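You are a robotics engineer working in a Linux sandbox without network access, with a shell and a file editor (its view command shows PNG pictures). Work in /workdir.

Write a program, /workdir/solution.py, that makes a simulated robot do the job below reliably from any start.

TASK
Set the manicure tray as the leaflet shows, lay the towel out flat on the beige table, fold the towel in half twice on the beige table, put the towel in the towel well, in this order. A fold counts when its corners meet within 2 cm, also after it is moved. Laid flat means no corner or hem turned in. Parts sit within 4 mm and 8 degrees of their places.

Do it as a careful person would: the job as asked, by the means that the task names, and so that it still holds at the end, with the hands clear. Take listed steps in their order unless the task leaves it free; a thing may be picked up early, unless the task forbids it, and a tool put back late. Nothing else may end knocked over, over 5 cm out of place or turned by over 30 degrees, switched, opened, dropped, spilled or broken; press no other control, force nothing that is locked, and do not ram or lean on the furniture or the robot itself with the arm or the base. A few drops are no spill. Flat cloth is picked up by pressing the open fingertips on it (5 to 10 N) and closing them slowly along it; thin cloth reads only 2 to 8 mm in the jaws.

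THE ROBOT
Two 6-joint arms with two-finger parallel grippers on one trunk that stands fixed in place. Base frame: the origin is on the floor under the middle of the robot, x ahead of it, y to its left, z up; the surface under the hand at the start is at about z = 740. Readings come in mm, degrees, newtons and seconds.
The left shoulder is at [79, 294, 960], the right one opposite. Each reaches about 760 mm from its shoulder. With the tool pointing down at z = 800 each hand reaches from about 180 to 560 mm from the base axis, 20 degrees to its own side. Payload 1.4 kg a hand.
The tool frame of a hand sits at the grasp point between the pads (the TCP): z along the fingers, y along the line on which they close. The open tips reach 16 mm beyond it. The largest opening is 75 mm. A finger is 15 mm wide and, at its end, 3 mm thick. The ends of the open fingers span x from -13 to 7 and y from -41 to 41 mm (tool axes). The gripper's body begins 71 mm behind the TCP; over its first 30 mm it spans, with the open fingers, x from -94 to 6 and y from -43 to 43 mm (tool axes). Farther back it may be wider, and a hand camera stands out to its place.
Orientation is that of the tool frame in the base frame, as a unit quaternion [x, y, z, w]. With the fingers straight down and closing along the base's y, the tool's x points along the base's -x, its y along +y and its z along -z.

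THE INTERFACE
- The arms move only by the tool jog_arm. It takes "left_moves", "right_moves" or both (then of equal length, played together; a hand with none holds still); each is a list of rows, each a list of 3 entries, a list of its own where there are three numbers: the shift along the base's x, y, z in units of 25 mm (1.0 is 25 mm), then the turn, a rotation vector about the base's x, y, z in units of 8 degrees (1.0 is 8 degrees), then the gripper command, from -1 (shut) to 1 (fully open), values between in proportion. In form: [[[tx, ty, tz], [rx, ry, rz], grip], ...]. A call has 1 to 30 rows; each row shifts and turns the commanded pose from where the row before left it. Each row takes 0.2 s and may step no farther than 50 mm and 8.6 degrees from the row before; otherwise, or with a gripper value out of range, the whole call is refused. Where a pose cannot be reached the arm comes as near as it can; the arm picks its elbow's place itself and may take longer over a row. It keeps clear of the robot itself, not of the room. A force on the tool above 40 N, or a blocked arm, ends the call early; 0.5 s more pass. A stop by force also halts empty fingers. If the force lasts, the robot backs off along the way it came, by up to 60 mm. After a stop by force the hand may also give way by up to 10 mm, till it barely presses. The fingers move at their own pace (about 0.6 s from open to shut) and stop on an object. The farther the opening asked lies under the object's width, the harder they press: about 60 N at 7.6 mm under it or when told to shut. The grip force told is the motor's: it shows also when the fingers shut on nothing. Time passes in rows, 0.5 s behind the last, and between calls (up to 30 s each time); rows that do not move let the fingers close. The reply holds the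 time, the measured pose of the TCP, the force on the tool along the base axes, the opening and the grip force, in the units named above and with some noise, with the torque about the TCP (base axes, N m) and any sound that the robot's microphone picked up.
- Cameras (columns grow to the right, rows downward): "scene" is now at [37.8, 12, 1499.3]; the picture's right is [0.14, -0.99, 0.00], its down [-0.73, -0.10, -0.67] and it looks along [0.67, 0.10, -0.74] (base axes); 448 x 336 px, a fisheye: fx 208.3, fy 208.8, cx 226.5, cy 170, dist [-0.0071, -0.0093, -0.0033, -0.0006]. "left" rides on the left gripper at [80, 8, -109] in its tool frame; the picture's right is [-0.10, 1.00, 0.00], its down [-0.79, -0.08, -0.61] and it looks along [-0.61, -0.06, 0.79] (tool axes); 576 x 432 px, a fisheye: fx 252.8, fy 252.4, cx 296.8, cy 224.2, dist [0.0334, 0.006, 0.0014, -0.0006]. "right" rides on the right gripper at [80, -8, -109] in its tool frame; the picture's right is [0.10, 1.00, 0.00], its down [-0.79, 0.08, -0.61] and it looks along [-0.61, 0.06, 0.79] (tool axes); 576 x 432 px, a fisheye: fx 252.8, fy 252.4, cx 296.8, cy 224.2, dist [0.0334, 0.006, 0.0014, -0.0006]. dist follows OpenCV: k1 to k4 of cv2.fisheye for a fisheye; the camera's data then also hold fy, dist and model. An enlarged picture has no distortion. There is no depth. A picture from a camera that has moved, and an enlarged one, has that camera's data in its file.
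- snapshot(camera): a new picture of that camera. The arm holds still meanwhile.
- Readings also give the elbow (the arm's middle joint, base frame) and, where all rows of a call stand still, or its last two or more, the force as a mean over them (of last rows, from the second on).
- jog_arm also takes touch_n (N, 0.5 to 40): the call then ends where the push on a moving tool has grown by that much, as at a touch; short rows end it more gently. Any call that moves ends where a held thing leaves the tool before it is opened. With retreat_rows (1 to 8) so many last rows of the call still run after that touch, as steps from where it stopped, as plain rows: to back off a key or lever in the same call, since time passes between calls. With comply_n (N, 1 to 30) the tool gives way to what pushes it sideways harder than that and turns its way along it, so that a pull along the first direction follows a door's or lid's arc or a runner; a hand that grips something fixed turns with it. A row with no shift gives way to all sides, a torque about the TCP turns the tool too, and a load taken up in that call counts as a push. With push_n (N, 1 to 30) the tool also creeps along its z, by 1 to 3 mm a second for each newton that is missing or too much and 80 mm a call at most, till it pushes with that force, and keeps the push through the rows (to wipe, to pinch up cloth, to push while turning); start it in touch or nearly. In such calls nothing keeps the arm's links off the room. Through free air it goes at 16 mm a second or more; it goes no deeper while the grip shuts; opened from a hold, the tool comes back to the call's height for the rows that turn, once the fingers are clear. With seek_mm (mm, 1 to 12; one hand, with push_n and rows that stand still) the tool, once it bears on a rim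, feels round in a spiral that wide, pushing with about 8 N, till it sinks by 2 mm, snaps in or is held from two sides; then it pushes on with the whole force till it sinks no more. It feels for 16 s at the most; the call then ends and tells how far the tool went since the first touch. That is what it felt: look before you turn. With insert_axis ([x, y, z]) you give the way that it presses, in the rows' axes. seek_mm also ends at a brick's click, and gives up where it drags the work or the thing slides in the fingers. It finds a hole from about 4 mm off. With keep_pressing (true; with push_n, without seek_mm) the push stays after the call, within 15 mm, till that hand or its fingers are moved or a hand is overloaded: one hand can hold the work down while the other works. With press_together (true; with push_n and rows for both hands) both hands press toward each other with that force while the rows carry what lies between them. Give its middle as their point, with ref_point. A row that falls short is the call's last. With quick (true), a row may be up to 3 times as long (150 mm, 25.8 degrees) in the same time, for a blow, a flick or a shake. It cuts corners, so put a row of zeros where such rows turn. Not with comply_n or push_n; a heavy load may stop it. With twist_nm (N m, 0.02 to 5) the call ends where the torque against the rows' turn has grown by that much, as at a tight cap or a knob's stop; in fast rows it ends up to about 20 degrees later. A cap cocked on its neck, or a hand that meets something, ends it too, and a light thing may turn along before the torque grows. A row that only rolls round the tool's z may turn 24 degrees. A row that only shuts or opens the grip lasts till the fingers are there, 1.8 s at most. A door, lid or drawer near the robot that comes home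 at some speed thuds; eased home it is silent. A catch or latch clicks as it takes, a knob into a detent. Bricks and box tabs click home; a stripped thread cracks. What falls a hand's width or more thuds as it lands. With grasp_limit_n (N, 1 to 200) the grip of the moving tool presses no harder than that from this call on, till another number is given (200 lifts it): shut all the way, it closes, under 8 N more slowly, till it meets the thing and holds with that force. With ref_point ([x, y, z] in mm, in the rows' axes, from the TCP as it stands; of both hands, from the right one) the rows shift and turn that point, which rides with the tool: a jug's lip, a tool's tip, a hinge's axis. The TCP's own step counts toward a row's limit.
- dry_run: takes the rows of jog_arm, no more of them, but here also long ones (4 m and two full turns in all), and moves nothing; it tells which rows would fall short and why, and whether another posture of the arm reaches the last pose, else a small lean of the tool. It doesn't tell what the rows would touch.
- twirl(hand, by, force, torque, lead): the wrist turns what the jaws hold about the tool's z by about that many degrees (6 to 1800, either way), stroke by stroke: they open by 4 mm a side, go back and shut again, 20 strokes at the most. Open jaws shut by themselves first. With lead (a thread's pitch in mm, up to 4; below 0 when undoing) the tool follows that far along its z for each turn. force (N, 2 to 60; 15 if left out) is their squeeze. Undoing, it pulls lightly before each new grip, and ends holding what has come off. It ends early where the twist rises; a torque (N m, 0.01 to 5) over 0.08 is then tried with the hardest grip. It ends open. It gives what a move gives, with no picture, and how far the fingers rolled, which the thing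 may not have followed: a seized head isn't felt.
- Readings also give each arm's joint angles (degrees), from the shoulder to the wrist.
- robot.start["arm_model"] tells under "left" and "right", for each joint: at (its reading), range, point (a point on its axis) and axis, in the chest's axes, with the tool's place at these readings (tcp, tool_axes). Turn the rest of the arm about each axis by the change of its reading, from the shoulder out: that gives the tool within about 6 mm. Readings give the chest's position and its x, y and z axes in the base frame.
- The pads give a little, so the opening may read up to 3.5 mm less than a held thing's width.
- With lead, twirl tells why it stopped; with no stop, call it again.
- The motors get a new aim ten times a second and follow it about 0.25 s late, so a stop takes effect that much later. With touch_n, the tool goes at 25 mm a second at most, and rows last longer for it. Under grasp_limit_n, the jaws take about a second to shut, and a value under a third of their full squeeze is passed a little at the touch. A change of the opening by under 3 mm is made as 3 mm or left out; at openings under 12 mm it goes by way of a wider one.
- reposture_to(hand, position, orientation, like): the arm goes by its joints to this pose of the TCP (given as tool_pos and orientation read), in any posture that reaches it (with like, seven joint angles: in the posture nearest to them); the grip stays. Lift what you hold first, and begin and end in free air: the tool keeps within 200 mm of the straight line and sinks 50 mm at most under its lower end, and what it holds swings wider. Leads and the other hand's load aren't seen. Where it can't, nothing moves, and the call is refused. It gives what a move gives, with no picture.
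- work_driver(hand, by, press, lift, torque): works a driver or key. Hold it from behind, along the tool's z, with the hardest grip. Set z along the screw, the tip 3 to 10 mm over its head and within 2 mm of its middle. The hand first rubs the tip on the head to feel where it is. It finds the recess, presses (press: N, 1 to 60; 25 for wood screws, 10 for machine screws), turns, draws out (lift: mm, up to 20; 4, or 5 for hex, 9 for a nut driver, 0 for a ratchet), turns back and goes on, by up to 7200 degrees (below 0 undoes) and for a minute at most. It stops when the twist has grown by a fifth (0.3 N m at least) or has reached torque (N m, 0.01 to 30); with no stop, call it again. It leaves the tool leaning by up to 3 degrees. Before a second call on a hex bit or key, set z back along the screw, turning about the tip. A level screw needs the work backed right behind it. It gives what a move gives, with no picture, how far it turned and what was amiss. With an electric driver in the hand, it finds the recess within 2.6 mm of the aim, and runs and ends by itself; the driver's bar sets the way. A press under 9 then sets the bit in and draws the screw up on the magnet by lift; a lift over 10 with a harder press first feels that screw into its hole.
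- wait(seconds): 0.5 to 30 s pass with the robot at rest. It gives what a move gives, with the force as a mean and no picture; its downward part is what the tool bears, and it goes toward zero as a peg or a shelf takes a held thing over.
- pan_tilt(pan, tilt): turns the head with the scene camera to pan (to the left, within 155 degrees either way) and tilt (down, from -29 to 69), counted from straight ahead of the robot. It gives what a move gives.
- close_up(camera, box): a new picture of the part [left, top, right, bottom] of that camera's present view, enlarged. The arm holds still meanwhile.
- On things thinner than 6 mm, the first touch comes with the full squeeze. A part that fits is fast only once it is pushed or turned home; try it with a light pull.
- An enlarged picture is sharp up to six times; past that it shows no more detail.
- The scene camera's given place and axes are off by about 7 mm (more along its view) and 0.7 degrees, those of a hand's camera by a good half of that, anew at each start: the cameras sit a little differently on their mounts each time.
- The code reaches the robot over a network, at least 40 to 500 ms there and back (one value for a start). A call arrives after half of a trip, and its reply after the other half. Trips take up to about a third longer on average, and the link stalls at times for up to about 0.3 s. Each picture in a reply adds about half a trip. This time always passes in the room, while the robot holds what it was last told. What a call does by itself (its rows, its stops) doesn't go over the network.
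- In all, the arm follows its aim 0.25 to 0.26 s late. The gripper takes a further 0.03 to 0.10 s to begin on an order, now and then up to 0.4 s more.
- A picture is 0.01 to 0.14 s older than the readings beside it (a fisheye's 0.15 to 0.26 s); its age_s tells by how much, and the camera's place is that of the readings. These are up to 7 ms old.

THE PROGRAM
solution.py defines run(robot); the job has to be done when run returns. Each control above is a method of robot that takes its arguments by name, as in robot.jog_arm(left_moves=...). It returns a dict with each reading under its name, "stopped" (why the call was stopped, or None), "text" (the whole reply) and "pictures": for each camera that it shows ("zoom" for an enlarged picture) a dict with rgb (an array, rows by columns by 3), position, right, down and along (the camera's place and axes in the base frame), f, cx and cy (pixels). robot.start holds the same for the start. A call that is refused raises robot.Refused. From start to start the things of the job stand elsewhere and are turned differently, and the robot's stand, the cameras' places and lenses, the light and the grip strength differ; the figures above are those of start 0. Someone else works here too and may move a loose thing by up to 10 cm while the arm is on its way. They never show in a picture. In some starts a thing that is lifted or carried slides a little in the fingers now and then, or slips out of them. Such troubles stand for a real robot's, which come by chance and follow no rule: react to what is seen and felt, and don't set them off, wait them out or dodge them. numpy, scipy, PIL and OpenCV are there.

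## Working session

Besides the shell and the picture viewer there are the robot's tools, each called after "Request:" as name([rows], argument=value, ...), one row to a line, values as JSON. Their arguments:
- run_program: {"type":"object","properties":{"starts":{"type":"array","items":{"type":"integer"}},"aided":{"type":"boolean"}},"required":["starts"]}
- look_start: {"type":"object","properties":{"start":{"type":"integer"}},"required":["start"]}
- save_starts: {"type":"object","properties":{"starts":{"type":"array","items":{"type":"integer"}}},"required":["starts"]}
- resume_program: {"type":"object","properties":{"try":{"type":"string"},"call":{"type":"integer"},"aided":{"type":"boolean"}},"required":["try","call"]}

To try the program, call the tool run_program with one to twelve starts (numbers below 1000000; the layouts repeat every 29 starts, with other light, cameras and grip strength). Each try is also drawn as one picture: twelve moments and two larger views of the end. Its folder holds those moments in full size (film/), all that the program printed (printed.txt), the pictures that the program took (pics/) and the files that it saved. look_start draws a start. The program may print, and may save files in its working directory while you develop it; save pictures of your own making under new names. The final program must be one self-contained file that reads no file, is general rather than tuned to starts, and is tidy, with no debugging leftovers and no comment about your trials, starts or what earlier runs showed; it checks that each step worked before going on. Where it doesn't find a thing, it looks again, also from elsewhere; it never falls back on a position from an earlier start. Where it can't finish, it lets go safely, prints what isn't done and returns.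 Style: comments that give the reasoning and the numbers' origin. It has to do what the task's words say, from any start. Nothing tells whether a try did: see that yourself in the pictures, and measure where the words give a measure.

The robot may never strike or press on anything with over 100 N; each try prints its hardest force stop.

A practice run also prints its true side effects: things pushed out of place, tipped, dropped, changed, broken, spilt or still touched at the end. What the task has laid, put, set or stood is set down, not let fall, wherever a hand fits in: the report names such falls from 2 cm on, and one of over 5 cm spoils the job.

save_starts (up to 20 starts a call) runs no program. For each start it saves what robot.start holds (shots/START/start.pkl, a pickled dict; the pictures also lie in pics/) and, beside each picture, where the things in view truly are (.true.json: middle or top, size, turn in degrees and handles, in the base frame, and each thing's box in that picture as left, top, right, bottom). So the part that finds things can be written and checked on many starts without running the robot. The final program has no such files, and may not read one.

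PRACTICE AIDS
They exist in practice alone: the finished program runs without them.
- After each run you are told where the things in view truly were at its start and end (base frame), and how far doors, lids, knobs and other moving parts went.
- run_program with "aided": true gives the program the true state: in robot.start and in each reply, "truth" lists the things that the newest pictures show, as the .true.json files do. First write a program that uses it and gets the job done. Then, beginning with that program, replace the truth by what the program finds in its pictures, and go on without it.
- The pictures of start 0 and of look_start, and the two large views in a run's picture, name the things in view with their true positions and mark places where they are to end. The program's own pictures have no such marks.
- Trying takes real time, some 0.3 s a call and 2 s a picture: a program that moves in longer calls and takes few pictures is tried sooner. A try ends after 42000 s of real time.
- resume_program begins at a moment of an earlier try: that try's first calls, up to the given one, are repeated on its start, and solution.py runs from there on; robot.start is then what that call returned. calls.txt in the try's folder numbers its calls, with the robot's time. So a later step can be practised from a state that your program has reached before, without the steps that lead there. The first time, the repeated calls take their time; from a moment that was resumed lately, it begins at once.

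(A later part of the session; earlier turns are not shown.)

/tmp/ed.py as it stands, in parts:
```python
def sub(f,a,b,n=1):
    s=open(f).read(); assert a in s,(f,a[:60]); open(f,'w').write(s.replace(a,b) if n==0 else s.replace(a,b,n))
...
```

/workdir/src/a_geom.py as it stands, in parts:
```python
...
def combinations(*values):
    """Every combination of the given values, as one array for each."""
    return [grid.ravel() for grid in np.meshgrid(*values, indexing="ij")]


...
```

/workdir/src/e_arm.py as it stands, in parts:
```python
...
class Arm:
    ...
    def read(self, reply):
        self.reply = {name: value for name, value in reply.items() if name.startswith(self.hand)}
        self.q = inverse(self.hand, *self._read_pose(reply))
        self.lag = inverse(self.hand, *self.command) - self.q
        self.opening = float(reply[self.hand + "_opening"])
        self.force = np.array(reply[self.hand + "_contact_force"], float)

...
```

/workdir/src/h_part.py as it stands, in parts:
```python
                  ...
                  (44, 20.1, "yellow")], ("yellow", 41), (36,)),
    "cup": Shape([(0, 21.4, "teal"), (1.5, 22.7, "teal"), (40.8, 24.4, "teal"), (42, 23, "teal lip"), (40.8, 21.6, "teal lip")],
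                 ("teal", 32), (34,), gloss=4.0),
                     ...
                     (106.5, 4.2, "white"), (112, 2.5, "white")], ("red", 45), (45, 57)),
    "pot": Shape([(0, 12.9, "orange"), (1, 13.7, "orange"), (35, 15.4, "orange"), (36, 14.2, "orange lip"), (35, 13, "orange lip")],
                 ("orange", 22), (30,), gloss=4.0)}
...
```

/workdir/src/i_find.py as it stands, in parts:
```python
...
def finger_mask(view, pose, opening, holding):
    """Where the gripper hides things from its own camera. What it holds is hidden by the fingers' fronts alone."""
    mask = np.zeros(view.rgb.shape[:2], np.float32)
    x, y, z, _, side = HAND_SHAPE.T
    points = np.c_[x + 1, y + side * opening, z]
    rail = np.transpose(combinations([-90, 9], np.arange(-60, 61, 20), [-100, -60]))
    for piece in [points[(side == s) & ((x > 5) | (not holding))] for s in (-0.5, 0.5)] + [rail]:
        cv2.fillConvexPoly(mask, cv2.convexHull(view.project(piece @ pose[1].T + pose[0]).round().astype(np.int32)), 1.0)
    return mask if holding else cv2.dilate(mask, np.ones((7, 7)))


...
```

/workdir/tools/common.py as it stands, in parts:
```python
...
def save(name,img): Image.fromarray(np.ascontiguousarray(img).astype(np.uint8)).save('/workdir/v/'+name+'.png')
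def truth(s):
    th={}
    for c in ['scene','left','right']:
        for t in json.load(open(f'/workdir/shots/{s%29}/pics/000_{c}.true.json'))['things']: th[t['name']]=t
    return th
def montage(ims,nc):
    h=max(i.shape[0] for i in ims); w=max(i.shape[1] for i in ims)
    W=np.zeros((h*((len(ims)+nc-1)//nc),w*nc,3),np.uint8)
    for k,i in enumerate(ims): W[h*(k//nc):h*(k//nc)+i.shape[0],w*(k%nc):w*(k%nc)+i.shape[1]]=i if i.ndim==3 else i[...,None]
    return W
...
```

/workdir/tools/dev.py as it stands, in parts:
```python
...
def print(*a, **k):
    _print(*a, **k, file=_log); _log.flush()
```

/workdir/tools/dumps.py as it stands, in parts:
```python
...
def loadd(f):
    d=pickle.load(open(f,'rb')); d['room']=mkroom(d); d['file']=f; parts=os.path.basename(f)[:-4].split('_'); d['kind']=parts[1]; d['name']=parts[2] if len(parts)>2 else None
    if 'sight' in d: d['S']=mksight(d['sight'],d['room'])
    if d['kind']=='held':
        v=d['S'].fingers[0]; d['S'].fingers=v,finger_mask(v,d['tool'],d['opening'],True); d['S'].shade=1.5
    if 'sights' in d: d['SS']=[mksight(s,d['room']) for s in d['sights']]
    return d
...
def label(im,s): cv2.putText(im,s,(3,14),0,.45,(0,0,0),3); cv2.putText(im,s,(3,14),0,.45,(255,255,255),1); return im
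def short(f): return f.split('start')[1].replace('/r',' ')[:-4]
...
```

```bash
cd /workdir; cat /tmp/held.py; cat /tmp/hv.py; cat tools/dumps.py; cat src/d_tray.py; cat src/b_cam.py src/c_edges.py
```

```text
exec(open('/workdir/tools/dumps.py').read())
np.set_printoptions(precision=1,suppress=True)
cv2.setNumThreads(1)
def seqs():
    for r in sorted(glob.glob('runs/046_start*')):
        fs=sorted(glob.glob(r+'/r*.pkl'))
        for a,b,c in zip(fs,fs[1:],fs[2:]):
            if '_pick_' in a and '_held_' in b and '_held_' in c and not any(k in b for k in('14/r034','t0/r019')): yield b,c
def prior(R,part):
    a=part.R[:,2]; axes=np.c_[np.cross(R[:,1],a),R[:,1],a]; u,_,v=np.linalg.svd(axes); return spread(u@v,(1.5,1.0,4),(1.0,3,1.0))
def one(bc):
    out=[]; ref=None; ims=[]
    for f in bc:
        d=loadd(f); d['S'].shade=1.5; P,T=d['tool']; n=d['name']
        if ref is None: g=thing(d,'guess'); ref=((g.p-P)@T,T.T@g.R); ref0=ref
        g=Thing(SHAPES[n],P+T@ref[0],T@ref[1]); t=g.fitted([d['S']],prior(T,g),(3,2,1.5,1.5)); ref=((t.p-P)@T,T.T@t.R)
        worst=(0,0,0); pad=P+T@PAD
        for ang in range(-30,31,10):
            for sl in (-10,-5,0,5,10):
                turn=T@ry(ang)@T.T; h=Thing(t.shape,pad+turn@(t.at(sl)-pad),turn@t.R); h=h.fitted([d['S']],prior(T,h)/4,(5,3,2,1.5))
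                if np.linalg.norm((h.p-t.p)[:2])>3: worst=max(worst,(round(h.quality,2),round(np.linalg.norm((h.p-t.p)[:2])),round(np.degrees(rotvec(h.R@t.R.T))@T[:,1])))
        out.append('q %.2f foot %s pitch %.0f wrong %s'%(t.quality,t.p-g.p,np.degrees(rotvec(t.R@g.R.T))@T[:,1],tuple(map(float,worst)))); ims.append(tile(d,[(t,(0,255,0))],300,'%.2f'%t.quality))
    return n,short(bc[0]).replace('_held','')+' '+' | '.join(out),ims
with multiprocessing.Pool(2) as p: R=sorted(p.map(one,list(seqs())),key=lambda r:r[0])
for r in R: print(r[1])
pickle.dump(R,open('/tmp/held.pkl','wb'))
exec(open('/workdir/tools/dumps.py').read())
ims=[]
for k in sys.argv[2:]:
    s,n,*g=k.split('_'); f=glob.glob('runs/%s_start%s/r%s_*'%(os.environ.get('B','046'),s,n))[0]; d=loadd(f); S=d['S']; S.shade=1.5*(d['kind']=='held'); t=thing(d,'guess'); T=d['tool'][1]
    t=t.fitted([S],spread(T,(2,1,3),(1,3,1)),(3,2,1.5,1.5)); P,out,off,clear,w=S.measure(t,np.zeros(3),1.5)
    im=(255*(S.view.rgb/255.)**0.6).astype(np.uint8)
    if S.fingers: g=np.dstack(np.meshgrid(np.arange(576.),np.arange(576.))); im[sample(S.fingers[1],S.fingers[0].project(S.view.p+S.view.rays(g)))>.1,0]=120
    for p,q,c in zip(S.view.project(P),S.view.project(P+off[:,None]*out),clear):
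        cv2.circle(im,tuple((p*16).astype(int).tolist()),14,(0,0,255),-1,cv2.LINE_AA,4); cv2.circle(im,tuple((q*16).astype(int).tolist()),20,(int(255*(1-c)),int(255*c),0),-1,cv2.LINE_AA,4)
    ims.append(label(cv2.resize(im,(500,500),interpolation=cv2.INTER_AREA),k+' %.2f'%t.quality))
save('m',montage(ims,int(sys.argv[1])))
exec(open('/workdir/tools/common.py').read())
def mksight(d,room):
    f=d['fingers']; return Sight(asview(d['view']),d['table'],room,d['doubt'],f and (asview(f[0]),f[1].astype(np.float32)))
def mkroom(d):
    room=Room({})
    for k,v in d['solids'].items():
        s=object.__new__(Solid); s.__dict__.update(v); room.solids[k]=s
    return room
def loadd(f):
    d=pickle.load(open(f,'rb')); d['room']=mkroom(d); d['file']=f; parts=os.path.basename(f)[:-4].split('_'); d['kind']=parts[1]; d['name']=parts[2] if len(parts)>2 else None
    if 'sight' in d: d['S']=mksight(d['sight'],d['room'])
    if d['kind']=='held':
        v=d['S'].fingers[0]; d['S'].fingers=v,finger_mask(v,d['tool'],d['opening'],True); d['S'].shade=1.5
    if 'sights' in d: d['SS']=[mksight(s,d['room']) for s in d['sights']]
    return d
def thing(d,key):
    if not d[key]: return None
    p,R,q=d[key]
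    if d['kind']=='held': P,T=d['tool']; p,R=P+T@p,T@R
    return Thing(SHAPES[d['name']],p,R,q)
def minep(d,p):
    t=d['truth']['manicure tray']; return rz(d['tray'][2]-t['yaw'])@(np.array(p,float)-[t['centre'][0],t['centre'][1],0])+[d['tray'][0],d['tray'][1],0]
def label(im,s): cv2.putText(im,s,(3,14),0,.45,(0,0,0),3); cv2.putText(im,s,(3,14),0,.45,(255,255,255),1); return im
def short(f): return f.split('start')[1].replace('/r',' ')[:-4]
def tile(d,things,size=380,text=''):
    v=d['S'].view; im=v.rgb.copy()
    for t,c in things:
        if t: overlay(im,v,t,c)
    return label(cv2.resize(im,(size,size),interpolation=cv2.INTER_AREA),short(d['file'])+' '+text)
if sys.argv[0].endswith("dumps.py"):
    ims=[]
    for f in sys.argv[2:]:
        d=loadd(f); t=thing(d,'found'); ims.append(tile(d,[(t or thing(d,'guess'),(0,255,0))],int(os.environ.get('SZ',380)),'q%.2f'%t.quality if t else ''))
    save('m',montage(ims,int(sys.argv[1])))


# The tray in its own axes (origin on the table under its middle, the holes
# toward +y), measured in rectified close-ups: x, y, half width, half length
# (None for a round hole). Which part goes where is the leaflet's "from above".
TRAY_HALF = np.array([115.0, 155.0])
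TRAY_TOP, TRAY_FLOOR = 24.0, 6.0
WELL_CENTRE, WELL_HALF = np.array([0.0, -62.0]), np.array([109.0, 87.0])
HOLES = {
    "lotion": (-82.0, 122.0, 19.0, None), "cleanser": (-18.0, 122.0, 16.0, None),
    "block": (38.0, 122.0, 13.7, 13.7), "file": (90.0, 122.0, 9.2, 3.2),
    "cup": (-76.0, 60.0, 24.5, None), "jar": (-10.0, 60.0, 21.0, None),
    "pot": (46.0, 60.0, 14.8, None), "pusher": (94.0, 60.0, 7.0, None)}


def outline(x, y, a, b, gap=4.0):
    """Points on a circle or a rectangle, with their outward directions."""
    if b is None:
        t = np.linspace(0, 2 * np.pi, int(2 * np.pi * a / gap) + 6, endpoint=False)
        n = np.stack([np.cos(t), np.sin(t)], 1)
        return np.array([x, y]) + a * n, n
    pts, out = [], []
    for nx, ny in ((1, 0), (-1, 0), (0, 1), (0, -1)):
        half = b if nx else a
        k = int(2 * half / gap) + 1
        s = (np.arange(k) + 0.5) / k * 2 * (half - 1) - (half - 1)
        pts.append(np.array([x + nx * a, y + ny * b]) + s[:, None] * [abs(ny), abs(nx)])
        out.append(np.tile([nx, ny], (k, 1)))
    return np.vstack(pts), np.vstack(out).astype(float)


def tray_edges(eye, filled=()):
    """Edge points of the tray seen from eye (tray axes), outward directions, and
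    whether each is on the outside (wood against table) or a rim (dark against lit)."""
    shapes = [outline(*h) for name, h in HOLES.items() if name not in filled]
    shapes.append(outline(*WELL_CENTRE, *WELL_HALF, gap=8.0))
    rims = sum(len(p) for p, _ in shapes)
    shapes.append(outline(0.0, 0.0, *TRAY_HALF, gap=8.0))
    p, n = np.vstack([p for p, _ in shapes]), np.vstack([n for _, n in shapes])
    outside = np.arange(len(p)) >= rims
    wall_in_view = outside & (((eye[:2] - p) * n).sum(1) > 0)
    return np.c_[p, np.where(wall_in_view, 0.0, TRAY_TOP)], np.c_[n, np.zeros(len(n))], outside


def warmth(log_rgb):
    return log_rgb[..., 0] - log_rgb[..., 2]


class TrayFit:
    """Pose of the tray in a camera's axes (X = R @ P + t), fitted to its edges."""

    def __init__(self, view, R, t, filled=()):
        self.view, self.R, self.t, self.filled = view, R, t, filled
        self.image = cv2.GaussianBlur(log_colour(view.rgb), (0, 0), 0.6)
        top = np.array([[x, y, TRAY_TOP] for x in range(-100, 101, 10) for y in (-110, -60, -10, 92)])
        px = view.pixels(top @ R.T + t)
        colours = sample(self.image, px[view.inside(px)]) if view.inside(px).any() else np.zeros((1, 3))
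        self.wood = np.percentile(warmth(colours), 70)
        self.share, self.count, self.info, self.rms = 0.0, 0, np.zeros((6, 6)), 9.0

    def _edges(self):
        P, N, outside = tray_edges(-self.R.T @ self.t, self.filled)
        X = P @ self.R.T + self.t
        px, n = edge_normals(self.view, X, np.cross(N, UP) @ self.R.T, N @ self.R.T)
        ok = self.view.inside(px, 4) & (X[:, 2] > 0.45 * np.linalg.norm(X, axis=1))
        return P[ok], X[ok], px[ok], n[ok], outside[ok]

    def _scores(self, px, n, outside, reach, width=2):
        s, c = profiles(self.image, px, n, reach + width * 0.5 + 0.5)
        inner, outer = c[:, :-2 * width], c[:, 2 * width:]
        d = outer - inner
        wood_in = warmth(inner) > self.wood - 0.27
        wood_out = warmth(outer) > self.wood - 0.27
        lit = outer.mean(2) > 3.6
        # Steps of plain brightness: those of its logarithm peak on an edge's dark side.
        light = np.exp(c.mean(2))
        step = (light[:, 2 * width:] - light[:, :-2 * width]) / light.mean(1, keepdims=True)
        rim = step * (wood_in & wood_out & lit)
        side = np.minimum(-1.5 * warmth(d), 1.0) * (wood_in & lit & (np.abs(outer[..., 1] - outer[..., 0] + 0.1) < 0.25))
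        return s[width:-width], np.where(outside[:, None], side, rim), wood_in | wood_out

    def search(self, degrees):
        """Coarse start: try turns of the camera, which is what the arm's readings miss most."""
        P, X, px, n, outside = self._edges()
        if len(P) < 30:
            return self
        blur = cv2.GaussianBlur(self.image, (0, 0), 2.0 * self.view.f[0] / 250)
        wood = cv2.erode((warmth(self.image) > self.wood - 0.45).astype(np.float32), np.ones((5, 5)))
        maps = [blur.mean(2), -1.5 * warmth(blur)]
        grad = [np.dstack([cv2.Sobel(m, cv2.CV_32F, 1, 0), cv2.Sobel(m, cv2.CV_32F, 0, 1)]) for m in maps]
        grad[0] *= wood[..., None]
        steps = np.arange(-degrees, degrees + 0.1, 0.75)
        best = -1e9
        for roll in np.arange(-degrees, degrees + 0.1, 2.0):
            turns = np.array([rz(roll) @ rx(a) @ ry(b) for a in steps for b in steps])
            q = self.view.pixels(np.einsum("kij,nj->kni", turns, X[::2]))
            g = np.where(outside[::2, None], sample(grad[1], q), sample(grad[0], q))
            score = (np.clip((g * n[::2]).sum(2), -0.1, 0.4) * self.view.inside(q)).sum(1)
            if score.max() > best:
                best, turn = score.max(), turns[score.argmax()]
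        self.R, self.t = turn @ self.R, turn @ self.t
        return self

    def refine(self, reaches=(9, 6, 4, 3, 2, 2), doubt=30.0):
        # The prior (doubt mm, and a fifth as many degrees) only holds what the edges leave open.
        prior = np.diag([1 / doubt ** 2] * 3 + [(300 / doubt) ** 2] * 3)
        moved = np.zeros(6)
        for reach in reaches:
            P, X, px, n, outside = self._edges()
            if len(P) < 30:
                return self
            s, score, woody = self._scores(px, n, outside, reach)
            off, strength = best_peaks(s, score * np.exp(-0.3 * (s / reach) ** 2))
            ok = strength > 0.07
            if ok.sum() < 25:
                return self
            J = pose_jacobian(self.view, X, n, np.zeros(3))
            w = np.clip(strength[ok] / 0.25, 0, 1) * np.where(outside[ok], 0.5, 1.0)
            d, H, e = robust_step(J[ok], off[ok], w, prior, moved, max(1.0, reach / 2))
            moved += d
            self.R, self.t = rot(d[3:]) @ self.R, rot(d[3:]) @ self.t + d[:3]
        good = np.abs(e) < 1.0
        self.count, self.info = int(good.sum()), H
        self.share = self.count / max(1, woody.any(1).sum())
        self.rms = float(np.sqrt(np.mean(e[good] ** 2))) if good.any() else 9.0
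        self.found = (P[ok], px[ok] + off[ok, None] * n[ok], n[ok], e, outside[ok])
        return self


class View:
    """One picture with its camera: maps between pixels and the base frame."""

    def __init__(self, pic):
        self.rgb = np.asarray(pic["rgb"])
        self.p = np.array(pic["position"], float)
        u, _, vt = np.linalg.svd(np.column_stack([pic["right"], pic["down"], pic["along"]]))
        self.R = u @ vt
        self.f = np.array([pic["f"], pic.get("fy", pic["f"])], float)
        self.c = np.array([pic["cx"], pic["cy"]], float)
        self.dist = np.array(pic["dist"], float) if pic.get("model") == "fisheye" else None

    def _bend(self, theta):
        t2, k = theta * theta, self.dist
        return theta * (1 + t2 * (k[0] + t2 * (k[1] + t2 * (k[2] + t2 * k[3]))))

    def pixels(self, X):
        """Pixels of points given in the camera's own axes."""
        if self.dist is None:
            return X[..., :2] / np.maximum(X[..., 2:], 1e-3) * self.f + self.c
        r = np.hypot(X[..., 0], X[..., 1]) + 1e-9
        theta = np.minimum(np.arctan2(r, X[..., 2]), 1.6)
        return X[..., :2] * (self._bend(theta) / r)[..., None] * self.f + self.c

    def project(self, P):
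        return self.pixels((np.asarray(P, float) - self.p) @ self.R)

    def own_rays(self, px):
        m = (np.asarray(px, float) - self.c) / self.f
        r = np.linalg.norm(m, axis=-1, keepdims=True) + 1e-9
        theta = np.arctan(r) if self.dist is None else r.copy()
        if self.dist is not None:
            for _ in range(8):
                theta = np.minimum(theta + r - self._bend(theta), 1.6)
        return np.concatenate([m / r * np.sin(theta), np.cos(theta)], -1)

    def rays(self, px):
        return self.own_rays(px) @ self.R.T

    def on_plane(self, px, z):
        d = self.rays(px)
        return self.p + d * ((z - self.p[2]) / np.minimum(d[..., 2], -1e-3))[..., None]

    def inside(self, px, border=2):
        h, w = self.rgb.shape[:2]
        return ((px[..., 0] >= border) & (px[..., 0] <= w - 1 - border)
                & (px[..., 1] >= border) & (px[..., 1] <= h - 1 - border))


def log_colour(rgb):
    """In log colour a change of light or of colour cast is only an offset."""
    return np.log(np.asarray(rgb, np.float32) + 6.0)


def sample(image, px):
    px = np.asarray(px, np.float32)
    flat = px.reshape(-1, 2)
    pad = -len(flat) % 256                     # cv2.remap takes no very long rows
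    grid = np.vstack([flat, np.zeros((pad, 2), np.float32)]).reshape(-1, 256, 2)
    out = cv2.remap(image, grid, None, cv2.INTER_LINEAR, borderMode=cv2.BORDER_REPLICATE)
    return out.reshape(len(flat) + pad, -1)[:len(flat)].reshape(px.shape[:-1] + image.shape[2:])


def edge_normals(view, X, along, out):
    """Pixels and outward unit normals of edge points (all in the camera's axes)."""
    px = view.pixels(X)
    t = view.pixels(X + 0.3 * along) - px
    n = np.stack([t[:, 1], -t[:, 0]], 1)
    n /= np.linalg.norm(n, axis=1, keepdims=True) + 1e-9
    side = ((view.pixels(X + 0.3 * out) - px) * n).sum(1)
    return px, n * np.where(side < 0, -1, 1)[:, None]


def profiles(image, px, n, reach, step=0.5):
    """Colour along each normal, averaged over three lines side by side."""
    s = np.arange(-reach, reach + 0.01, step)
    t = np.stack([-n[:, 1], n[:, 0]], 1)
    line = px[:, None] + s[None, :, None] * n[:, None]
    return s, sum(sample(image, line + k * t[:, None]) for k in (-1.0, 0.0, 1.0)) / 3


def best_peaks(s, score):
    """Place (finer than a step) and height of each row's highest inner peak."""
    peak = (score[:, 1:-1] >= score[:, :-2]) & (score[:, 1:-1] > score[:, 2:])
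    k = np.where(peak, score[:, 1:-1], -1).argmax(1) + 1
    i = np.arange(len(k))
    a, b, c = score[i, k - 1], score[i, k], score[i, k + 1]
    shift = np.clip(0.5 * (a - c) / np.minimum(a - 2 * b + c, -1e-9), -0.5, 0.5)
    return s[k] + shift * (s[1] - s[0]), np.where(peak[i, k - 1], b, 0.0)


def robust_step(J, r, w, prior_info, prior_off, scale):
    """Gauss-Newton step with Cauchy weights, so that stray edges count little."""
    d = np.zeros(J.shape[1])
    for k in range(6):
        e = r - J @ d
        c = scale * (2.0 if k < 2 else 1.0)
        ww = w / (1 + (e / c) ** 2) ** 2
        H = J.T @ (J * ww[:, None])
        d = np.linalg.solve(H + prior_info, J.T @ (ww * r) - prior_info @ prior_off)
    return d, H, r - J @ d


def pose_jacobian(view, X, n, centre):
    """Change of the edges along their normals for a small shift and a turn about centre."""
    px = view.pixels(X)
    g = np.stack([((view.pixels(X + 0.05 * e) - px) * n).sum(1) / 0.05 for e in np.eye(3)], 1)
    return np.hstack([g, np.cross(X - centre, g)])
```

```bash
cd /workdir; cat tools/common.py; cat /tmp/ed.py; ls runs/046_start19 | head -80; cat > /tmp/fm.py <<'E'
exec(open('/workdir/tools/dumps.py').read())
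ims=[]
for k in sys.argv[2:]:
    s,n=k.split('_'); f=glob.glob('runs/046_start%s/r%s_*'%(s,n))[0]; d=loadd(f); S=d['S']; v,m=S.fingers
    im=(255*(v.rgb/255.)**0.6).astype(np.uint8); im=cv2.resize(im,None,fx=2,fy=2,interpolation=cv2.INTER_CUBIC)
    cs,_=cv2.findContours((cv2.resize(m,None,fx=2,fy=2)>.5).astype(np.uint8),cv2.RETR_LIST,cv2.CHAIN_APPROX_NONE); cv2.drawContours(im,cs,-1,(255,0,0),1)
    ims.append(label(np.ascontiguousarray(im[330:,200:1000]),short(f)))
save('m',montage(ims,int(sys.argv[1])))
E
ls runs/046_start19/*held* runs/046_start5/*held*
```

```text
import sys,pickle,json,glob,os
for f in sorted(glob.glob('/workdir/src/[a-y]_*.py')): exec(compile(open(f).read(),f,'exec'))
np.set_printoptions(precision=2,suppress=True,linewidth=170)
from PIL import Image
def loadpic(png):
    d=json.load(open(png[:-4]+'.json')); d['rgb']=np.array(Image.open(png).convert('RGB')); return d
def save(name,img): Image.fromarray(np.ascontiguousarray(img).astype(np.uint8)).save('/workdir/v/'+name+'.png')
def truth(s):
    th={}
    for c in ['scene','left','right']:
        for t in json.load(open(f'/workdir/shots/{s%29}/pics/000_{c}.true.json'))['things']: th[t['name']]=t
    return th
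def montage(ims,nc):
    h=max(i.shape[0] for i in ims); w=max(i.shape[1] for i in ims)
    W=np.zeros((h*((len(ims)+nc-1)//nc),w*nc,3),np.uint8)
    for k,i in enumerate(ims): W[h*(k//nc):h*(k//nc)+i.shape[0],w*(k%nc):w*(k%nc)+i.shape[1]]=i if i.ndim==3 else i[...,None]
    return W
def asview(d):
    if 'position' in d: return View(d)
    v=object.__new__(View); v.__dict__.update(d); return v
def overlay(im,view,thing,col=(0,255,0)):
    for x,y in view.project(thing.edges(view.p)[0]): cv2.circle(im,(int(x*16),int(y*16)),10,col,-1,cv2.LINE_AA,4)
    return im
def crop(im,view,thing,size=380,border=14):
    b=box_around(view,thing.corners(),border,30); return cv2.resize(im[max(b[1],0):b[3],max(b[0],0):b[2]],(size,size),interpolation=cv2.INTER_CUBIC)
NAMES=dict(cleanser='cleanser bottle',lotion='hand lotion bottle',file='salon file',block='shine block',jar='cuticle cream jar',cup='soaking cup',pusher='cuticle pusher',pot='dappen pot')
def sub(f,a,b,n=1):
    s=open(f).read(); assert a in s,(f,a[:60]); open(f,'w').write(s.replace(a,b) if n==0 else s.replace(a,b,n))
def cut(f,a,b,new):
    s=open(f).read(); i=s.index(a); j=s.index(b,i) if b else len(s); open(f,'w').write(s[:i]+new+s[j:])
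calls.txt
film
film.png
log.txt
pics
printed.txt
r001_survey.pkl
r002_pick_lotion.pkl
r003_pick_lotion.pkl
r004_held_lotion.pkl
r005_held_lotion.pkl
r006_held_lotion.pkl
r007_held_lotion.pkl
r008_held_lotion.pkl
r009_held_lotion.pkl
r010_held_lotion.pkl
r011_set_lotion.pkl
r012_pick_cleanser.pkl
r013_held_cleanser.pkl
r014_held_cleanser.pkl
r015_held_cleanser.pkl
r016_set_cleanser.pkl
r017_pick_block.pkl
r018_survey.pkl
r019_pick_block.pkl
r020_pick_file.pkl
r021_held_file.pkl
r022_held_file.pkl
r023_held_file.pkl
r024_set_file.pkl
r025_survey.pkl
r026_pick_cup.pkl
r027_held_cup.pkl
r028_held_cup.pkl
r029_held_cup.pkl
r030_held_cup.pkl
r031_held_cup.pkl
r032_held_cup.pkl
r033_held_cup.pkl
r034_held_cup.pkl
r035_held_cup.pkl
r036_held_cup.pkl
r037_held_cup.pkl
r038_held_cup.pkl
r039_pick_cup.pkl
solution.py
runs/046_start19/r004_held_lotion.pkl
runs/046_start19/r005_held_lotion.pkl
runs/046_start19/r006_held_lotion.pkl
runs/046_start19/r007_held_lotion.pkl
runs/046_start19/r008_held_lotion.pkl
runs/046_start19/r009_held_lotion.pkl
runs/046_start19/r010_held_lotion.pkl
runs/046_start19/r013_held_cleanser.pkl
runs/046_start19/r014_held_cleanser.pkl
runs/046_start19/r015_held_cleanser.pkl
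runs/046_start19/r021_held_file.pkl
runs/046_start19/r022_held_file.pkl
runs/046_start19/r023_held_file.pkl
runs/046_start19/r027_held_cup.pkl
runs/046_start19/r028_held_cup.pkl
runs/046_start19/r029_held_cup.pkl
runs/046_start19/r030_held_cup.pkl
runs/046_start19/r031_held_cup.pkl
runs/046_start19/r032_held_cup.pkl
runs/046_start19/r033_held_cup.pkl
runs/046_start19/r034_held_cup.pkl
runs/046_start19/r035_held_cup.pkl
runs/046_start19/r036_held_cup.pkl
runs/046_start19/r037_held_cup.pkl
runs/046_start19/r038_held_cup.pkl
runs/046_start5/r003_held_lotion.pkl
runs/046_start5/r004_held_lotion.pkl
runs/046_start5/r005_held_lotion.pkl
runs/046_start5/r010_held_cleanser.pkl
runs/046_start5/r011_held_cleanser.pkl
runs/046_start5/r012_held_cleanser.pkl
runs/046_start5/r018_held_file.pkl
runs/046_start5/r019_held_file.pkl
runs/046_start5/r020_held_file.pkl
runs/046_start5/r021_held_file.pkl
runs/046_start5/r022_held_file.pkl
runs/046_start5/r029_held_cup.pkl
runs/046_start5/r030_held_cup.pkl
runs/046_start5/r031_held_cup.pkl
runs/046_start5/r032_held_cup.pkl
runs/046_start5/r033_held_cup.pkl
runs/046_start5/r034_held_cup.pkl
runs/046_start5/r035_held_cup.pkl
runs/046_start5/r036_held_cup.pkl
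runs/046_start5/r037_held_cup.pkl
runs/046_start5/r038_held_cup.pkl
runs/046_start5/r039_held_cup.pkl
runs/046_start5/r042_held_jar.pkl
runs/046_start5/r043_held_jar.pkl
runs/046_start5/r044_held_jar.pkl
runs/046_start5/r047_held_pot.pkl
runs/046_start5/r048_held_pot.pkl
runs/046_start5/r049_held_pot.pkl
runs/046_start5/r050_held_pot.pkl
runs/046_start5/r051_held_pot.pkl
runs/046_start5/r052_held_pot.pkl
runs/046_start5/r053_held_pot.pkl
```

```bash
cd /workdir; python /tmp/fm.py 2 19_004 19_021 19_027 5_047
```

```text
(no output)
```

View /workdir/v/m.png

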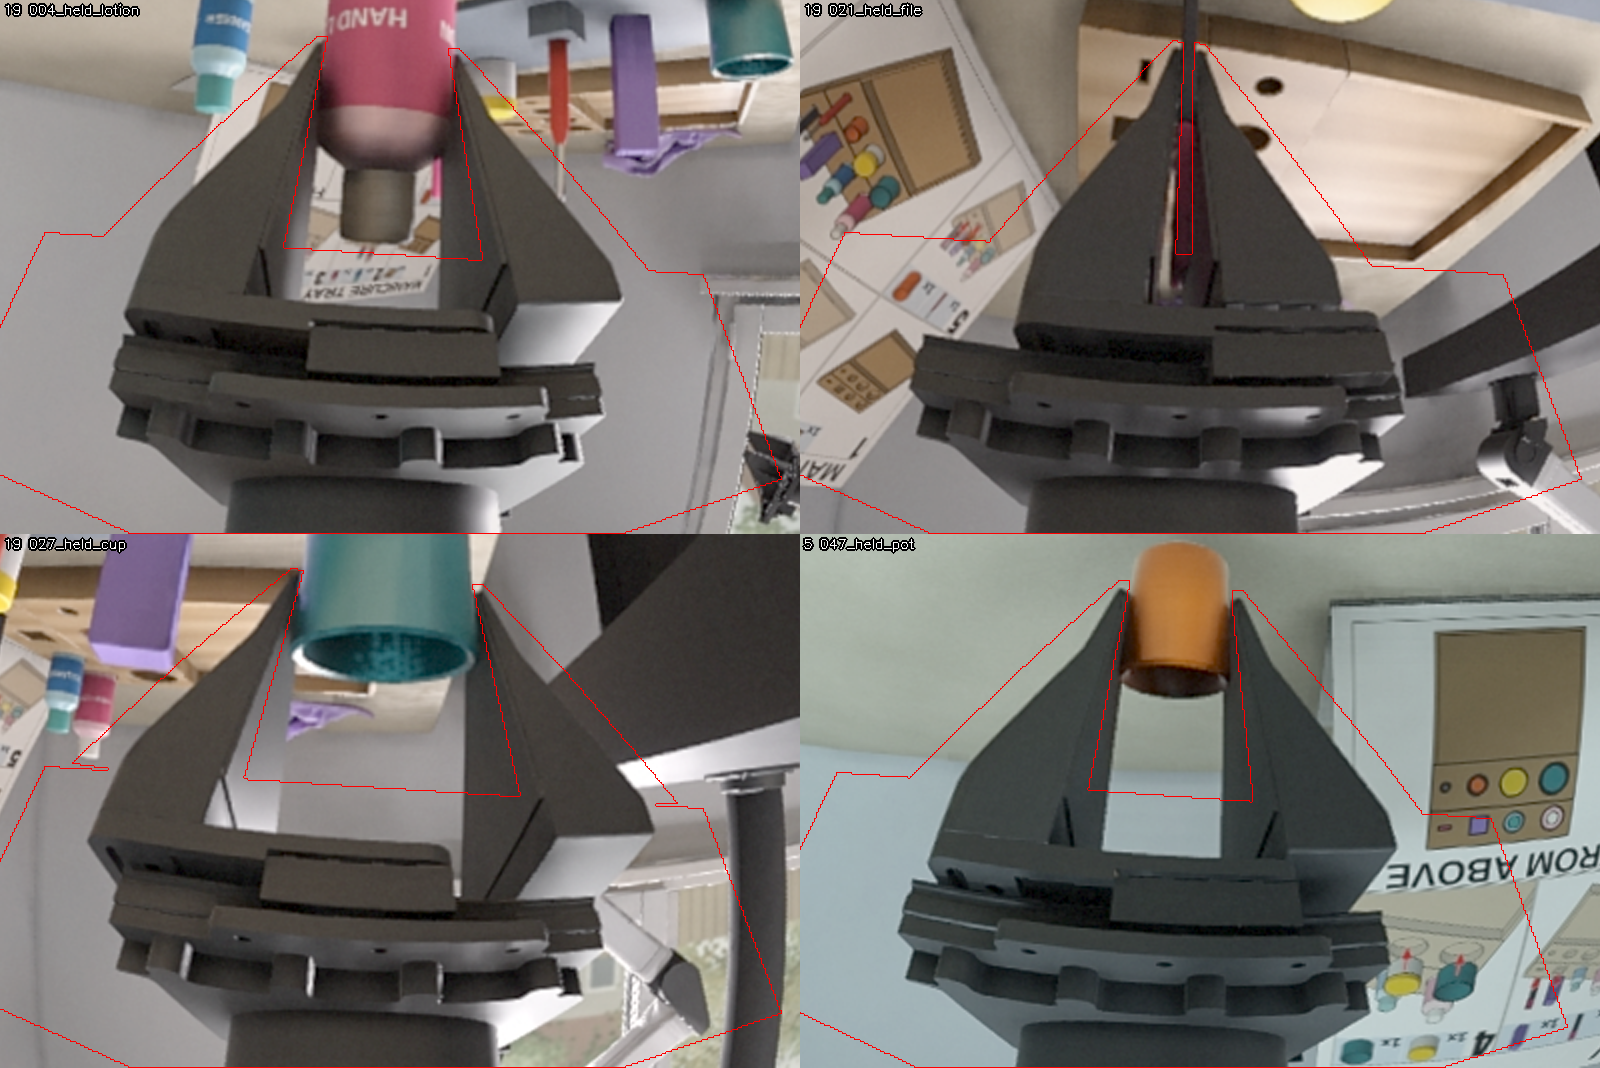

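```bash
cd /workdir; python - <<'E'
exec(open('/tmp/ed.py').read())
f='src/i_find.py'
sub(f,"points = np.c_[x + 1, y + side * opening, z]","points = np.c_[x - 1, y + side * (opening + 2), z - 1]")
sub(f,"combinations([-90, 9], np.arange(-60, 61, 20), [-100, -60])","combinations([-90, 7], np.arange(-60, 61, 20), [-100, -69])")
sub(f,"cv2.dilate(mask, np.ones((7, 7)))","cv2.dilate(mask, np.ones((9, 9)))")
f='src/h_part.py'
sub(f,'''[(0, 21.4, "teal"), (1.5, 22.7, "teal"), (40.8, 24.4, "teal"), (42, 23, "teal lip"), (40.8, 21.6, "teal lip")]''','''[(0, 21.6, "teal"), (0.4, 22.6, "teal"), (41, 24.4, "teal"), (42, 22.9, "teal lip"), (40.9, 21.5, "teal lip")]''')
sub(f,'''[(0, 12.9, "orange"), (1, 13.7, "orange"), (35, 15.4, "orange"), (36, 14.2, "orange lip"), (35, 13, "orange lip")]''','''[(0, 13, "orange"), (0.5, 13.6, "orange"), (35.1, 15.5, "orange"), (36, 14.5, "orange lip"), (35, 13, "orange lip")]''')
E
python /tmp/fm.py 2 19_004 19_021 19_027 5_047; time python /tmp/held.py
```

```text
0 009_cleanser q 0.66 foot [ 1.2  0.  -1. ] pitch 1 wrong (0.5, 6.0, -7.0) | q 0.55 foot [ 0.1  0.3 -0.3] pitch 1 wrong (0.43, 7.0, -10.0)
14 009_cleanser q 0.70 foot [ 0.3 -1.  -0.5] pitch 0 wrong (0.33, 19.0, 17.0) | q 0.67 foot [ 0.1  0.2 -0.2] pitch 0 wrong (0.49, 4.0, -4.0)
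14 014_cleanser q 0.69 foot [-0.1 -1.9  0.4] pitch 1 wrong (0.38, 10.0, -17.0) | q 0.66 foot [ 0.  -0.5  0.4] pitch -0 wrong (0.46, 5.0, -8.0)
19 013_cleanser q 0.67 foot [ 1.3  0.2 -0.3] pitch -0 wrong (0.44, 5.0, -6.0) | q 0.59 foot [ 0.2  0.3 -0.3] pitch 0 wrong (0.47, 5.0, -6.0)
2 009_cleanser q 0.67 foot [ 0.6  0.1 -0. ] pitch 0 wrong (0.42, 6.0, 8.0) | q 0.50 foot [-0.3  0.2 -2.6] pitch -0 wrong (0.42, 6.0, -6.0)
21 034_cleanser q 0.65 foot [ 0.1 -0.2 -0.4] pitch 1 wrong (0.49, 4.0, -5.0) | q 0.59 foot [-0.1 -0.  -0.1] pitch 0 wrong (0.39, 7.0, -10.0)
25 015_cleanser q 0.73 foot [-0.3 -0.2 -0.3] pitch 1 wrong (0.66, 3.0, -3.0) | q 0.69 foot [ 0.1 -0.4 -0.2] pitch 1 wrong (0.64, 3.0, 3.0)
26 008_cleanser q 0.71 foot [-0.1  0.7 -2.3] pitch -0 wrong (0.46, 7.0, 12.0) | q 0.57 foot [0.1 0.4 0.1] pitch -0 wrong (0.41, 12.0, 13.0)
26 013_cleanser q 0.57 foot [-1.1 -2.2  0.9] pitch -0 wrong (0.42, 10.0, -13.0) | q 0.58 foot [-0.2 -0.8  0.1] pitch 0 wrong (0.56, 3.0, 3.0)
5 010_cleanser q 0.60 foot [-0.3 -0.7 -0.6] pitch 1 wrong (0.45, 4.0, -5.0) | q 0.71 foot [ 0.3 -0.4 -0.6] pitch 1 wrong (0.5, 7.0, 10.0)
0 044_cup q 0.61 foot [ 0.4 -0.8  0.9] pitch -0 wrong (0.46, 7.0, 18.0) | q 0.58 foot [-0.1 -0.  -0. ] pitch 0 wrong (0.47, 6.0, -3.0)
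0 055_cup q 0.64 foot [ 0.4 -0.3  0.8] pitch -0 wrong (0.5, 7.0, 17.0) | q 0.59 foot [-0.1 -0.   0. ] pitch 0 wrong (0.46, 17.0, 24.0)
16 023_cup q 0.57 foot [0.6 0.1 0.2] pitch -3 wrong (0.52, 5.0, -5.0) | q 0.58 foot [ 0.8  0.2 -0.2] pitch -2 wrong (0.48, 7.0, -4.0)
19 027_cup q 0.74 foot [ 0.4 -3.   2.9] pitch 4 wrong (0.48, 8.0, -6.0) | q 0.65 foot [-0.6 -0.1  0.3] pitch 0 wrong (0.49, 7.0, -6.0)
2 046_cup q 0.64 foot [0.9 0.1 0.2] pitch -1 wrong (0.55, 7.0, -8.0) | q 0.63 foot [-0.4  0.8  0.4] pitch 1 wrong (0.52, 6.0, -7.0)
25 028_cup q 0.71 foot [ 0.1 -0.1  1.1] pitch -0 wrong (0.46, 5.0, -12.0) | q 0.72 foot [-0.1 -0.4  0.1] pitch 0 wrong (0.54, 5.0, -3.0)
27 016_cup q 0.69 foot [0.  0.8 1.1] pitch -0 wrong (0.57, 4.0, 15.0) | q 0.67 foot [0.  0.5 0. ] pitch 0 wrong (0.52, 4.0, 16.0)
5 029_cup q 0.51 foot [ 1.4 -1.8  2. ] pitch -6 wrong (0.57, 4.0, -5.0) | q 0.57 foot [-0.1  0.6 -0.2] pitch -3 wrong (0.52, 4.0, -6.0)
7 020_cup q 0.69 foot [0.3 2.2 2.3] pitch 3 wrong (0.56, 6.0, -6.0) | q 0.64 foot [-0.9  0.6  0.2] pitch 0 wrong (0.56, 10.0, 16.0)
14 022_file q 0.49 foot [ 0.2 -0.   0.5] pitch 0 wrong (0.45, 7.0, -5.0) | q 0.50 foot [-0.2 -0.6 -0. ] pitch 1 wrong (0.52, 12.0, 10.0)
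14 029_file q 0.40 foot [ 0.3  0.4 -0.1] pitch -0 wrong (0.38, 7.0, -7.0) | q 0.36 foot [ 0.  -0.2 -0.1] pitch 0 wrong (0.41, 13.0, 11.0)
16 011_file q 0.82 foot [-0.2  0.4  0.9] pitch -0 wrong (0.74, 6.0, -5.0) | q 0.77 foot [-0.  0.  0.] pitch -0 wrong (0.71, 6.0, -5.0)
19 021_file q 0.52 foot [-0.5  0.8  0.9] pitch -1 wrong (0.49, 6.0, -5.0) | q 0.65 foot [-0.3 -0.9  0.1] pitch 1 wrong (0.64, 7.0, 6.0)
2 017_file q 0.77 foot [-1.  -1.3  0.2] pitch 1 wrong (0.7, 10.0, -7.0) | q 0.76 foot [ 0.7 -0.  -2.3] pitch -1 wrong (0.75, 9.0, -6.0)
2 041_file q 0.38 foot [ 1.2 -1.3  1.1] pitch -1 wrong (0.43, 10.0, -1.0) | q 0.43 foot [-0.5  1.2 -0.8] pitch -1 wrong (0.36, 14.0, 8.0)
21 042_file q 0.75 foot [-0.4  0.6  1. ] pitch -0 wrong (0.73, 4.0, -4.0) | q 0.51 foot [-0.1  0.1 -0.2] pitch 0 wrong (0.54, 11.0, 10.0)
25 024_file q 0.73 foot [-0.5  0.3 -0.3] pitch -0 wrong (0.59, 8.0, 4.0) | q 0.75 foot [0.1 0.1 0.1] pitch 0 wrong (0.59, 5.0, -6.0)
26 021_file q 0.80 foot [-0.6 -0.3  0.9] pitch -0 wrong (0.75, 4.0, 3.0) | q 0.84 foot [-0.1  0.   0. ] pitch -0 wrong (0.78, 4.0, -4.0)
27 011_file q 0.78 foot [-3.7 -0.3 -0.6] pitch 1 wrong (0.75, 5.0, -6.0) | q 0.71 foot [-0.1 -0.5  0.3] pitch -1 wrong (0.66, 4.0, 2.0)
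5 018_file q 0.73 foot [0.3 1.2 0.9] pitch 1 wrong (0.74, 4.0, -4.0) | q 0.75 foot [-0.2 -0.  -0. ] pitch 0 wrong (0.73, 7.0, -7.0)
7 013_file q 0.66 foot [-0.7  0.2  0.3] pitch 0 wrong (0.71, 19.0, 17.0) | q 0.67 foot [ 0.3  0.3 -1.9] pitch -0 wrong (0.69, 5.0, -3.0)
21 053_jar q 0.58 foot [ 0.6  0.3 -1. ] pitch 0 wrong (0.41, 9.0, -7.0) | q 0.35 foot [-0.1 -0.1  0.2] pitch 0 wrong (0.32, 3.0, 3.0)
25 033_jar q 0.56 foot [-0.4 -0.   0.7] pitch 1 wrong (0.36, 12.0, 18.0) | q 0.36 foot [-0.   0.3 -0.1] pitch 0 wrong (0.37, 11.0, 14.0)
27 026_jar q 0.61 foot [0.3 0.2 0.1] pitch 0 wrong (0.34, 5.0, -5.0) | q 0.50 foot [ 0.1 -0.  -0.1] pitch 0 wrong (0.3, 4.0, 10.0)
27 039_jar q 0.60 foot [-0.4  0.5 -0.7] pitch 1 wrong (0.33, 4.0, -9.0) | q 0.46 foot [-0.1  0.1  0.1] pitch 0 wrong (0.3, 5.0, 10.0)
5 042_jar q 0.62 foot [-0.6  0.4 -2.5] pitch -0 wrong (0.48, 3.0, 14.0) | q 0.35 foot [ 0.1 -0.7 -0.4] pitch 1 wrong (0.36, 4.0, -3.0)
7 025_jar q 0.63 foot [ 0.2  0.5 -0.5] pitch 1 wrong (0.38, 3.0, -7.0) | q 0.46 foot [ 0.  0. -0.] pitch 0 wrong (0.32, 17.0, 33.0)
14 003_lotion q 0.41 foot [ 0.7 -1.7 -0.4] pitch -0 wrong (0.29, 14.0, 19.0) | q 0.35 foot [ 0.6  0.1 -0.3] pitch 0 wrong (0.31, 7.0, -8.0)
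16 003_lotion q 0.39 foot [-0.1  1.9 -0.9] pitch 0 wrong (0.29, 9.0, -10.0) | q 0.42 foot [ 0.3  0.7 -0.2] pitch -0 wrong (0.35, 5.0, -5.0)
19 004_lotion q 0.36 foot [ 1.5  1.5 -0.6] pitch -0 wrong (0.31, 5.0, 7.0) | q 0.36 foot [ 2.5  0.6 -4.6] pitch -1 wrong (0.31, 6.0, -6.0)
2 004_lotion q 0.67 foot [ 1.   0.  -0.6] pitch 0 wrong (0.35, 9.0, 7.0) | q 0.58 foot [-0.6  0.2 -0.8] pitch 0 wrong (0.26, 16.0, -30.0)
21 003_lotion q 0.55 foot [ 1.5  1.2 -1.2] pitch 0 wrong (0.44, 4.0, -4.0) | q 0.51 foot [-0.   0.  -0.1] pitch 0 wrong (0.33, 6.0, -9.0)
25 005_lotion q 0.47 foot [ 0.6  1.4 -1.5] pitch 0 wrong (0.36, 6.0, -8.0) | q 0.45 foot [-0.1  0.1 -0.2] pitch 0 wrong (0.36, 4.0, -3.0)
26 003_lotion q 0.45 foot [ 0.9  1.6 -0.1] pitch 0 wrong (0.42, 4.0, -4.0) | q 0.42 foot [ 0.5  1.  -0.1] pitch -0 wrong (0.34, 10.0, -11.0)
27 003_lotion q 0.47 foot [ 1.2  0.9 -0.9] pitch 0 wrong (0.39, 3.0, -1.0) | q 0.47 foot [-0.1  0.4 -0.3] pitch 0 wrong (0.28, 12.0, -21.0)
5 003_lotion q 0.56 foot [ 1.7 -0.7 -1.3] pitch 0 wrong (0.38, 5.0, -7.0) | q 0.54 foot [ 0.2 -0.3 -0.2] pitch 0 wrong (0.36, 6.0, -9.0)
7 003_lotion q 0.48 foot [ 0.8  1.  -1.9] pitch 0 wrong (0.33, 5.0, 9.0) | q 0.51 foot [-0.   0.2 -0.3] pitch 0 wrong (0.37, 4.0, -2.0)
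16 034_pot q 0.68 foot [0.6 0.4 0.6] pitch 1 wrong (0.59, 6.0, -4.0) | q 0.60 foot [-0.1 -0.  -0.3] pitch 2 wrong (0.57, 11.0, 33.0)
25 039_pot q 0.66 foot [-0.9  0.7  0.6] pitch 1 wrong (0.52, 5.0, 8.0) | q 0.65 foot [-0.5  0.1  0.3] pitch 0 wrong (0.52, 5.0, 8.0)
27 045_pot q 0.62 foot [-0.7  3.2  0.2] pitch 8 wrong (0.51, 3.0, -2.0) | q 0.71 foot [ 0.6 -0.3  0.2] pitch 1 wrong (0.61, 5.0, 10.0)
5 047_pot q 0.65 foot [-0.   0.3  0.8] pitch 1 wrong (0.56, 5.0, 21.0) | q 0.64 foot [ 0.4  0.4 -0. ] pitch -1 wrong (0.56, 3.0, -6.0)
real	0m27.915s
user	0m49.763s
sys	0m0.410s
```

View /workdir/v/m.png

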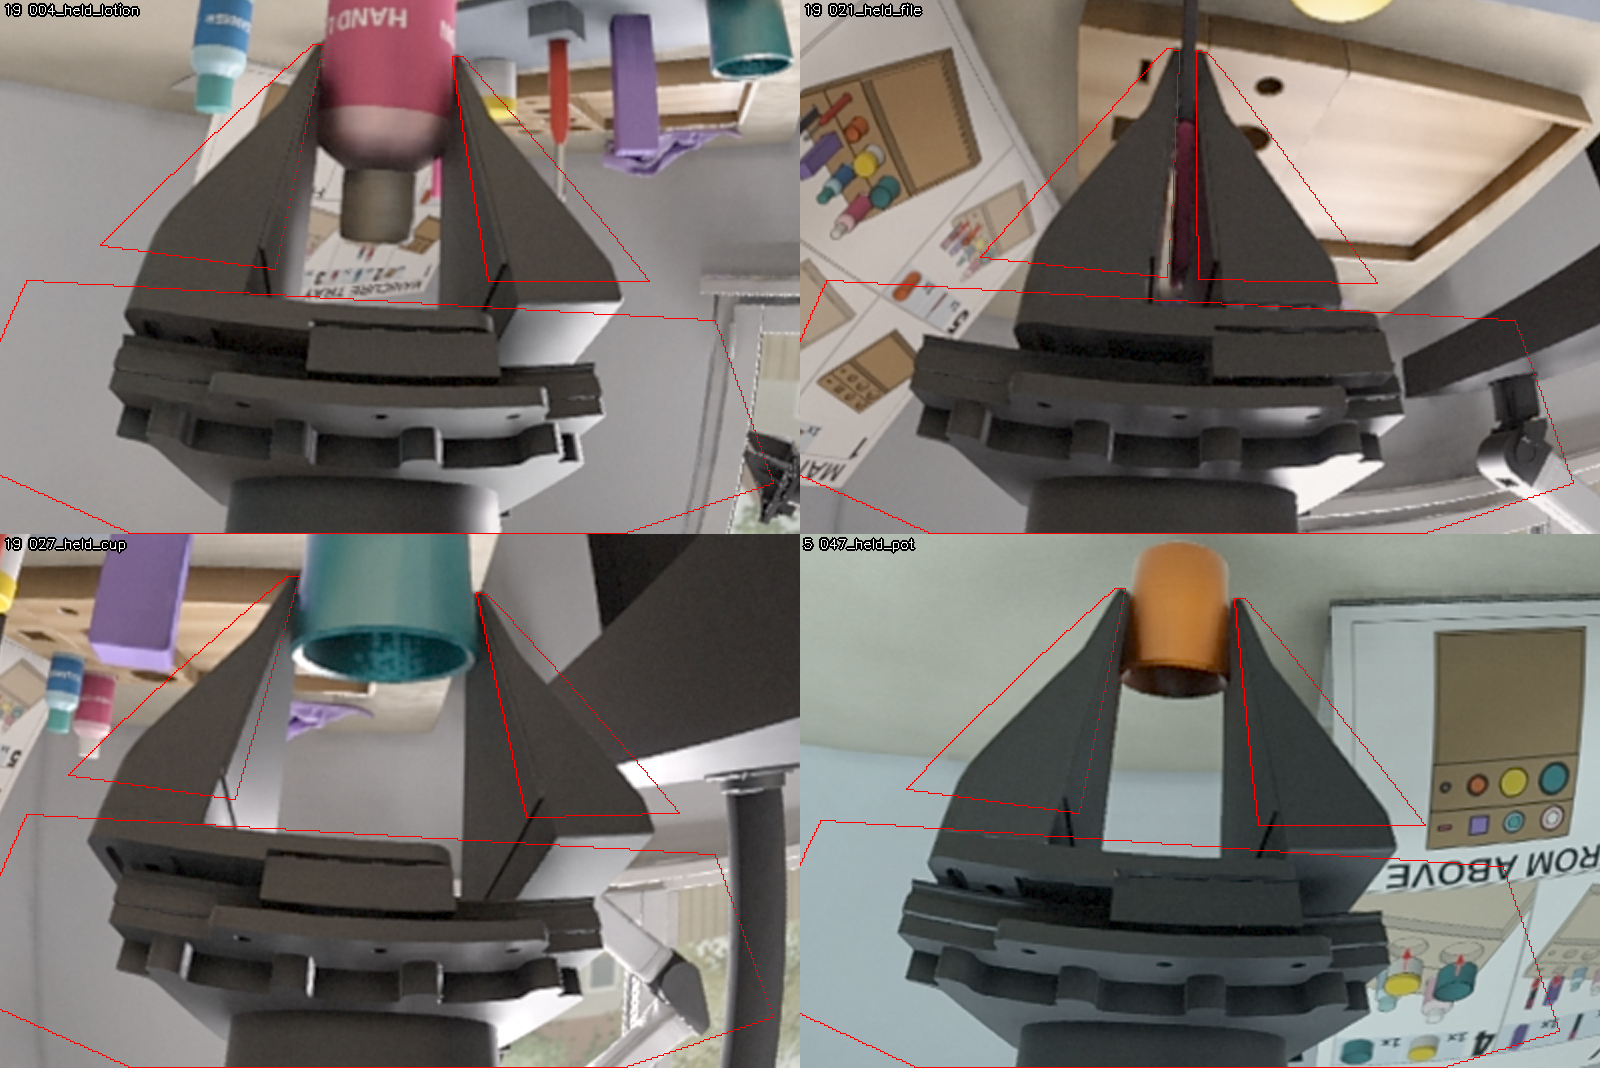

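```bash
cd /workdir; grep -n -A3 '^block' runs/046_start19/log.txt | head -20; sed -n 1,3p runs/046_start19/calls.txt; grep -n 'grasp_limit' runs/046_start19/calls.txt | head -5 | cut -c1-300; python - <<'E'
exec(open('/workdir/tools/common.py').read())
print({k:v for k,v in truth(19)['shine block'].items()})
E
python tools/dumps.py 4 runs/046_start{19,5,11,26,7,16,21,27}/r0*pick_block.pkl 2>&1 | tail -1; ls runs/046_start*/r0*pick_block.pkl | wc -l
```

```text
43:block t 238 call 146 right cost 21 lean 30 width 25 room 9  cpu 0.1
44-  pick look [0.8 1.  1.2] tilt 2 q 0.88
45-Tray: the jaws did not close on the block
46- found block [3, -1, 0] tilt 1/0 q 0.81
47:block t 298 call 184 right cost 27 lean 30 width 25 room 9  cpu 0.1
48-  pick look [0.7 1.  0.6] tilt 2 q 0.89
49-Tray: the jaws did not close on the block
50-SKIPPED block
1 1.4 s pan_tilt
2 2.0 s dry_run
3 6.2 s jog_arm
{'name': 'shine block', 'centre': [339.0, -259.0, 790.0], 'size': [25.0, 25.0, 85.0], 'yaw': 156.0, 'tilt': 0, 'foot_top_z': [748.0, 833.0], 'box': [408, 177, 453, 230]}
FileNotFoundError: [Errno 2] No such file or directory: 'runs/046_start11/r0*pick_block.pkl'
23
```

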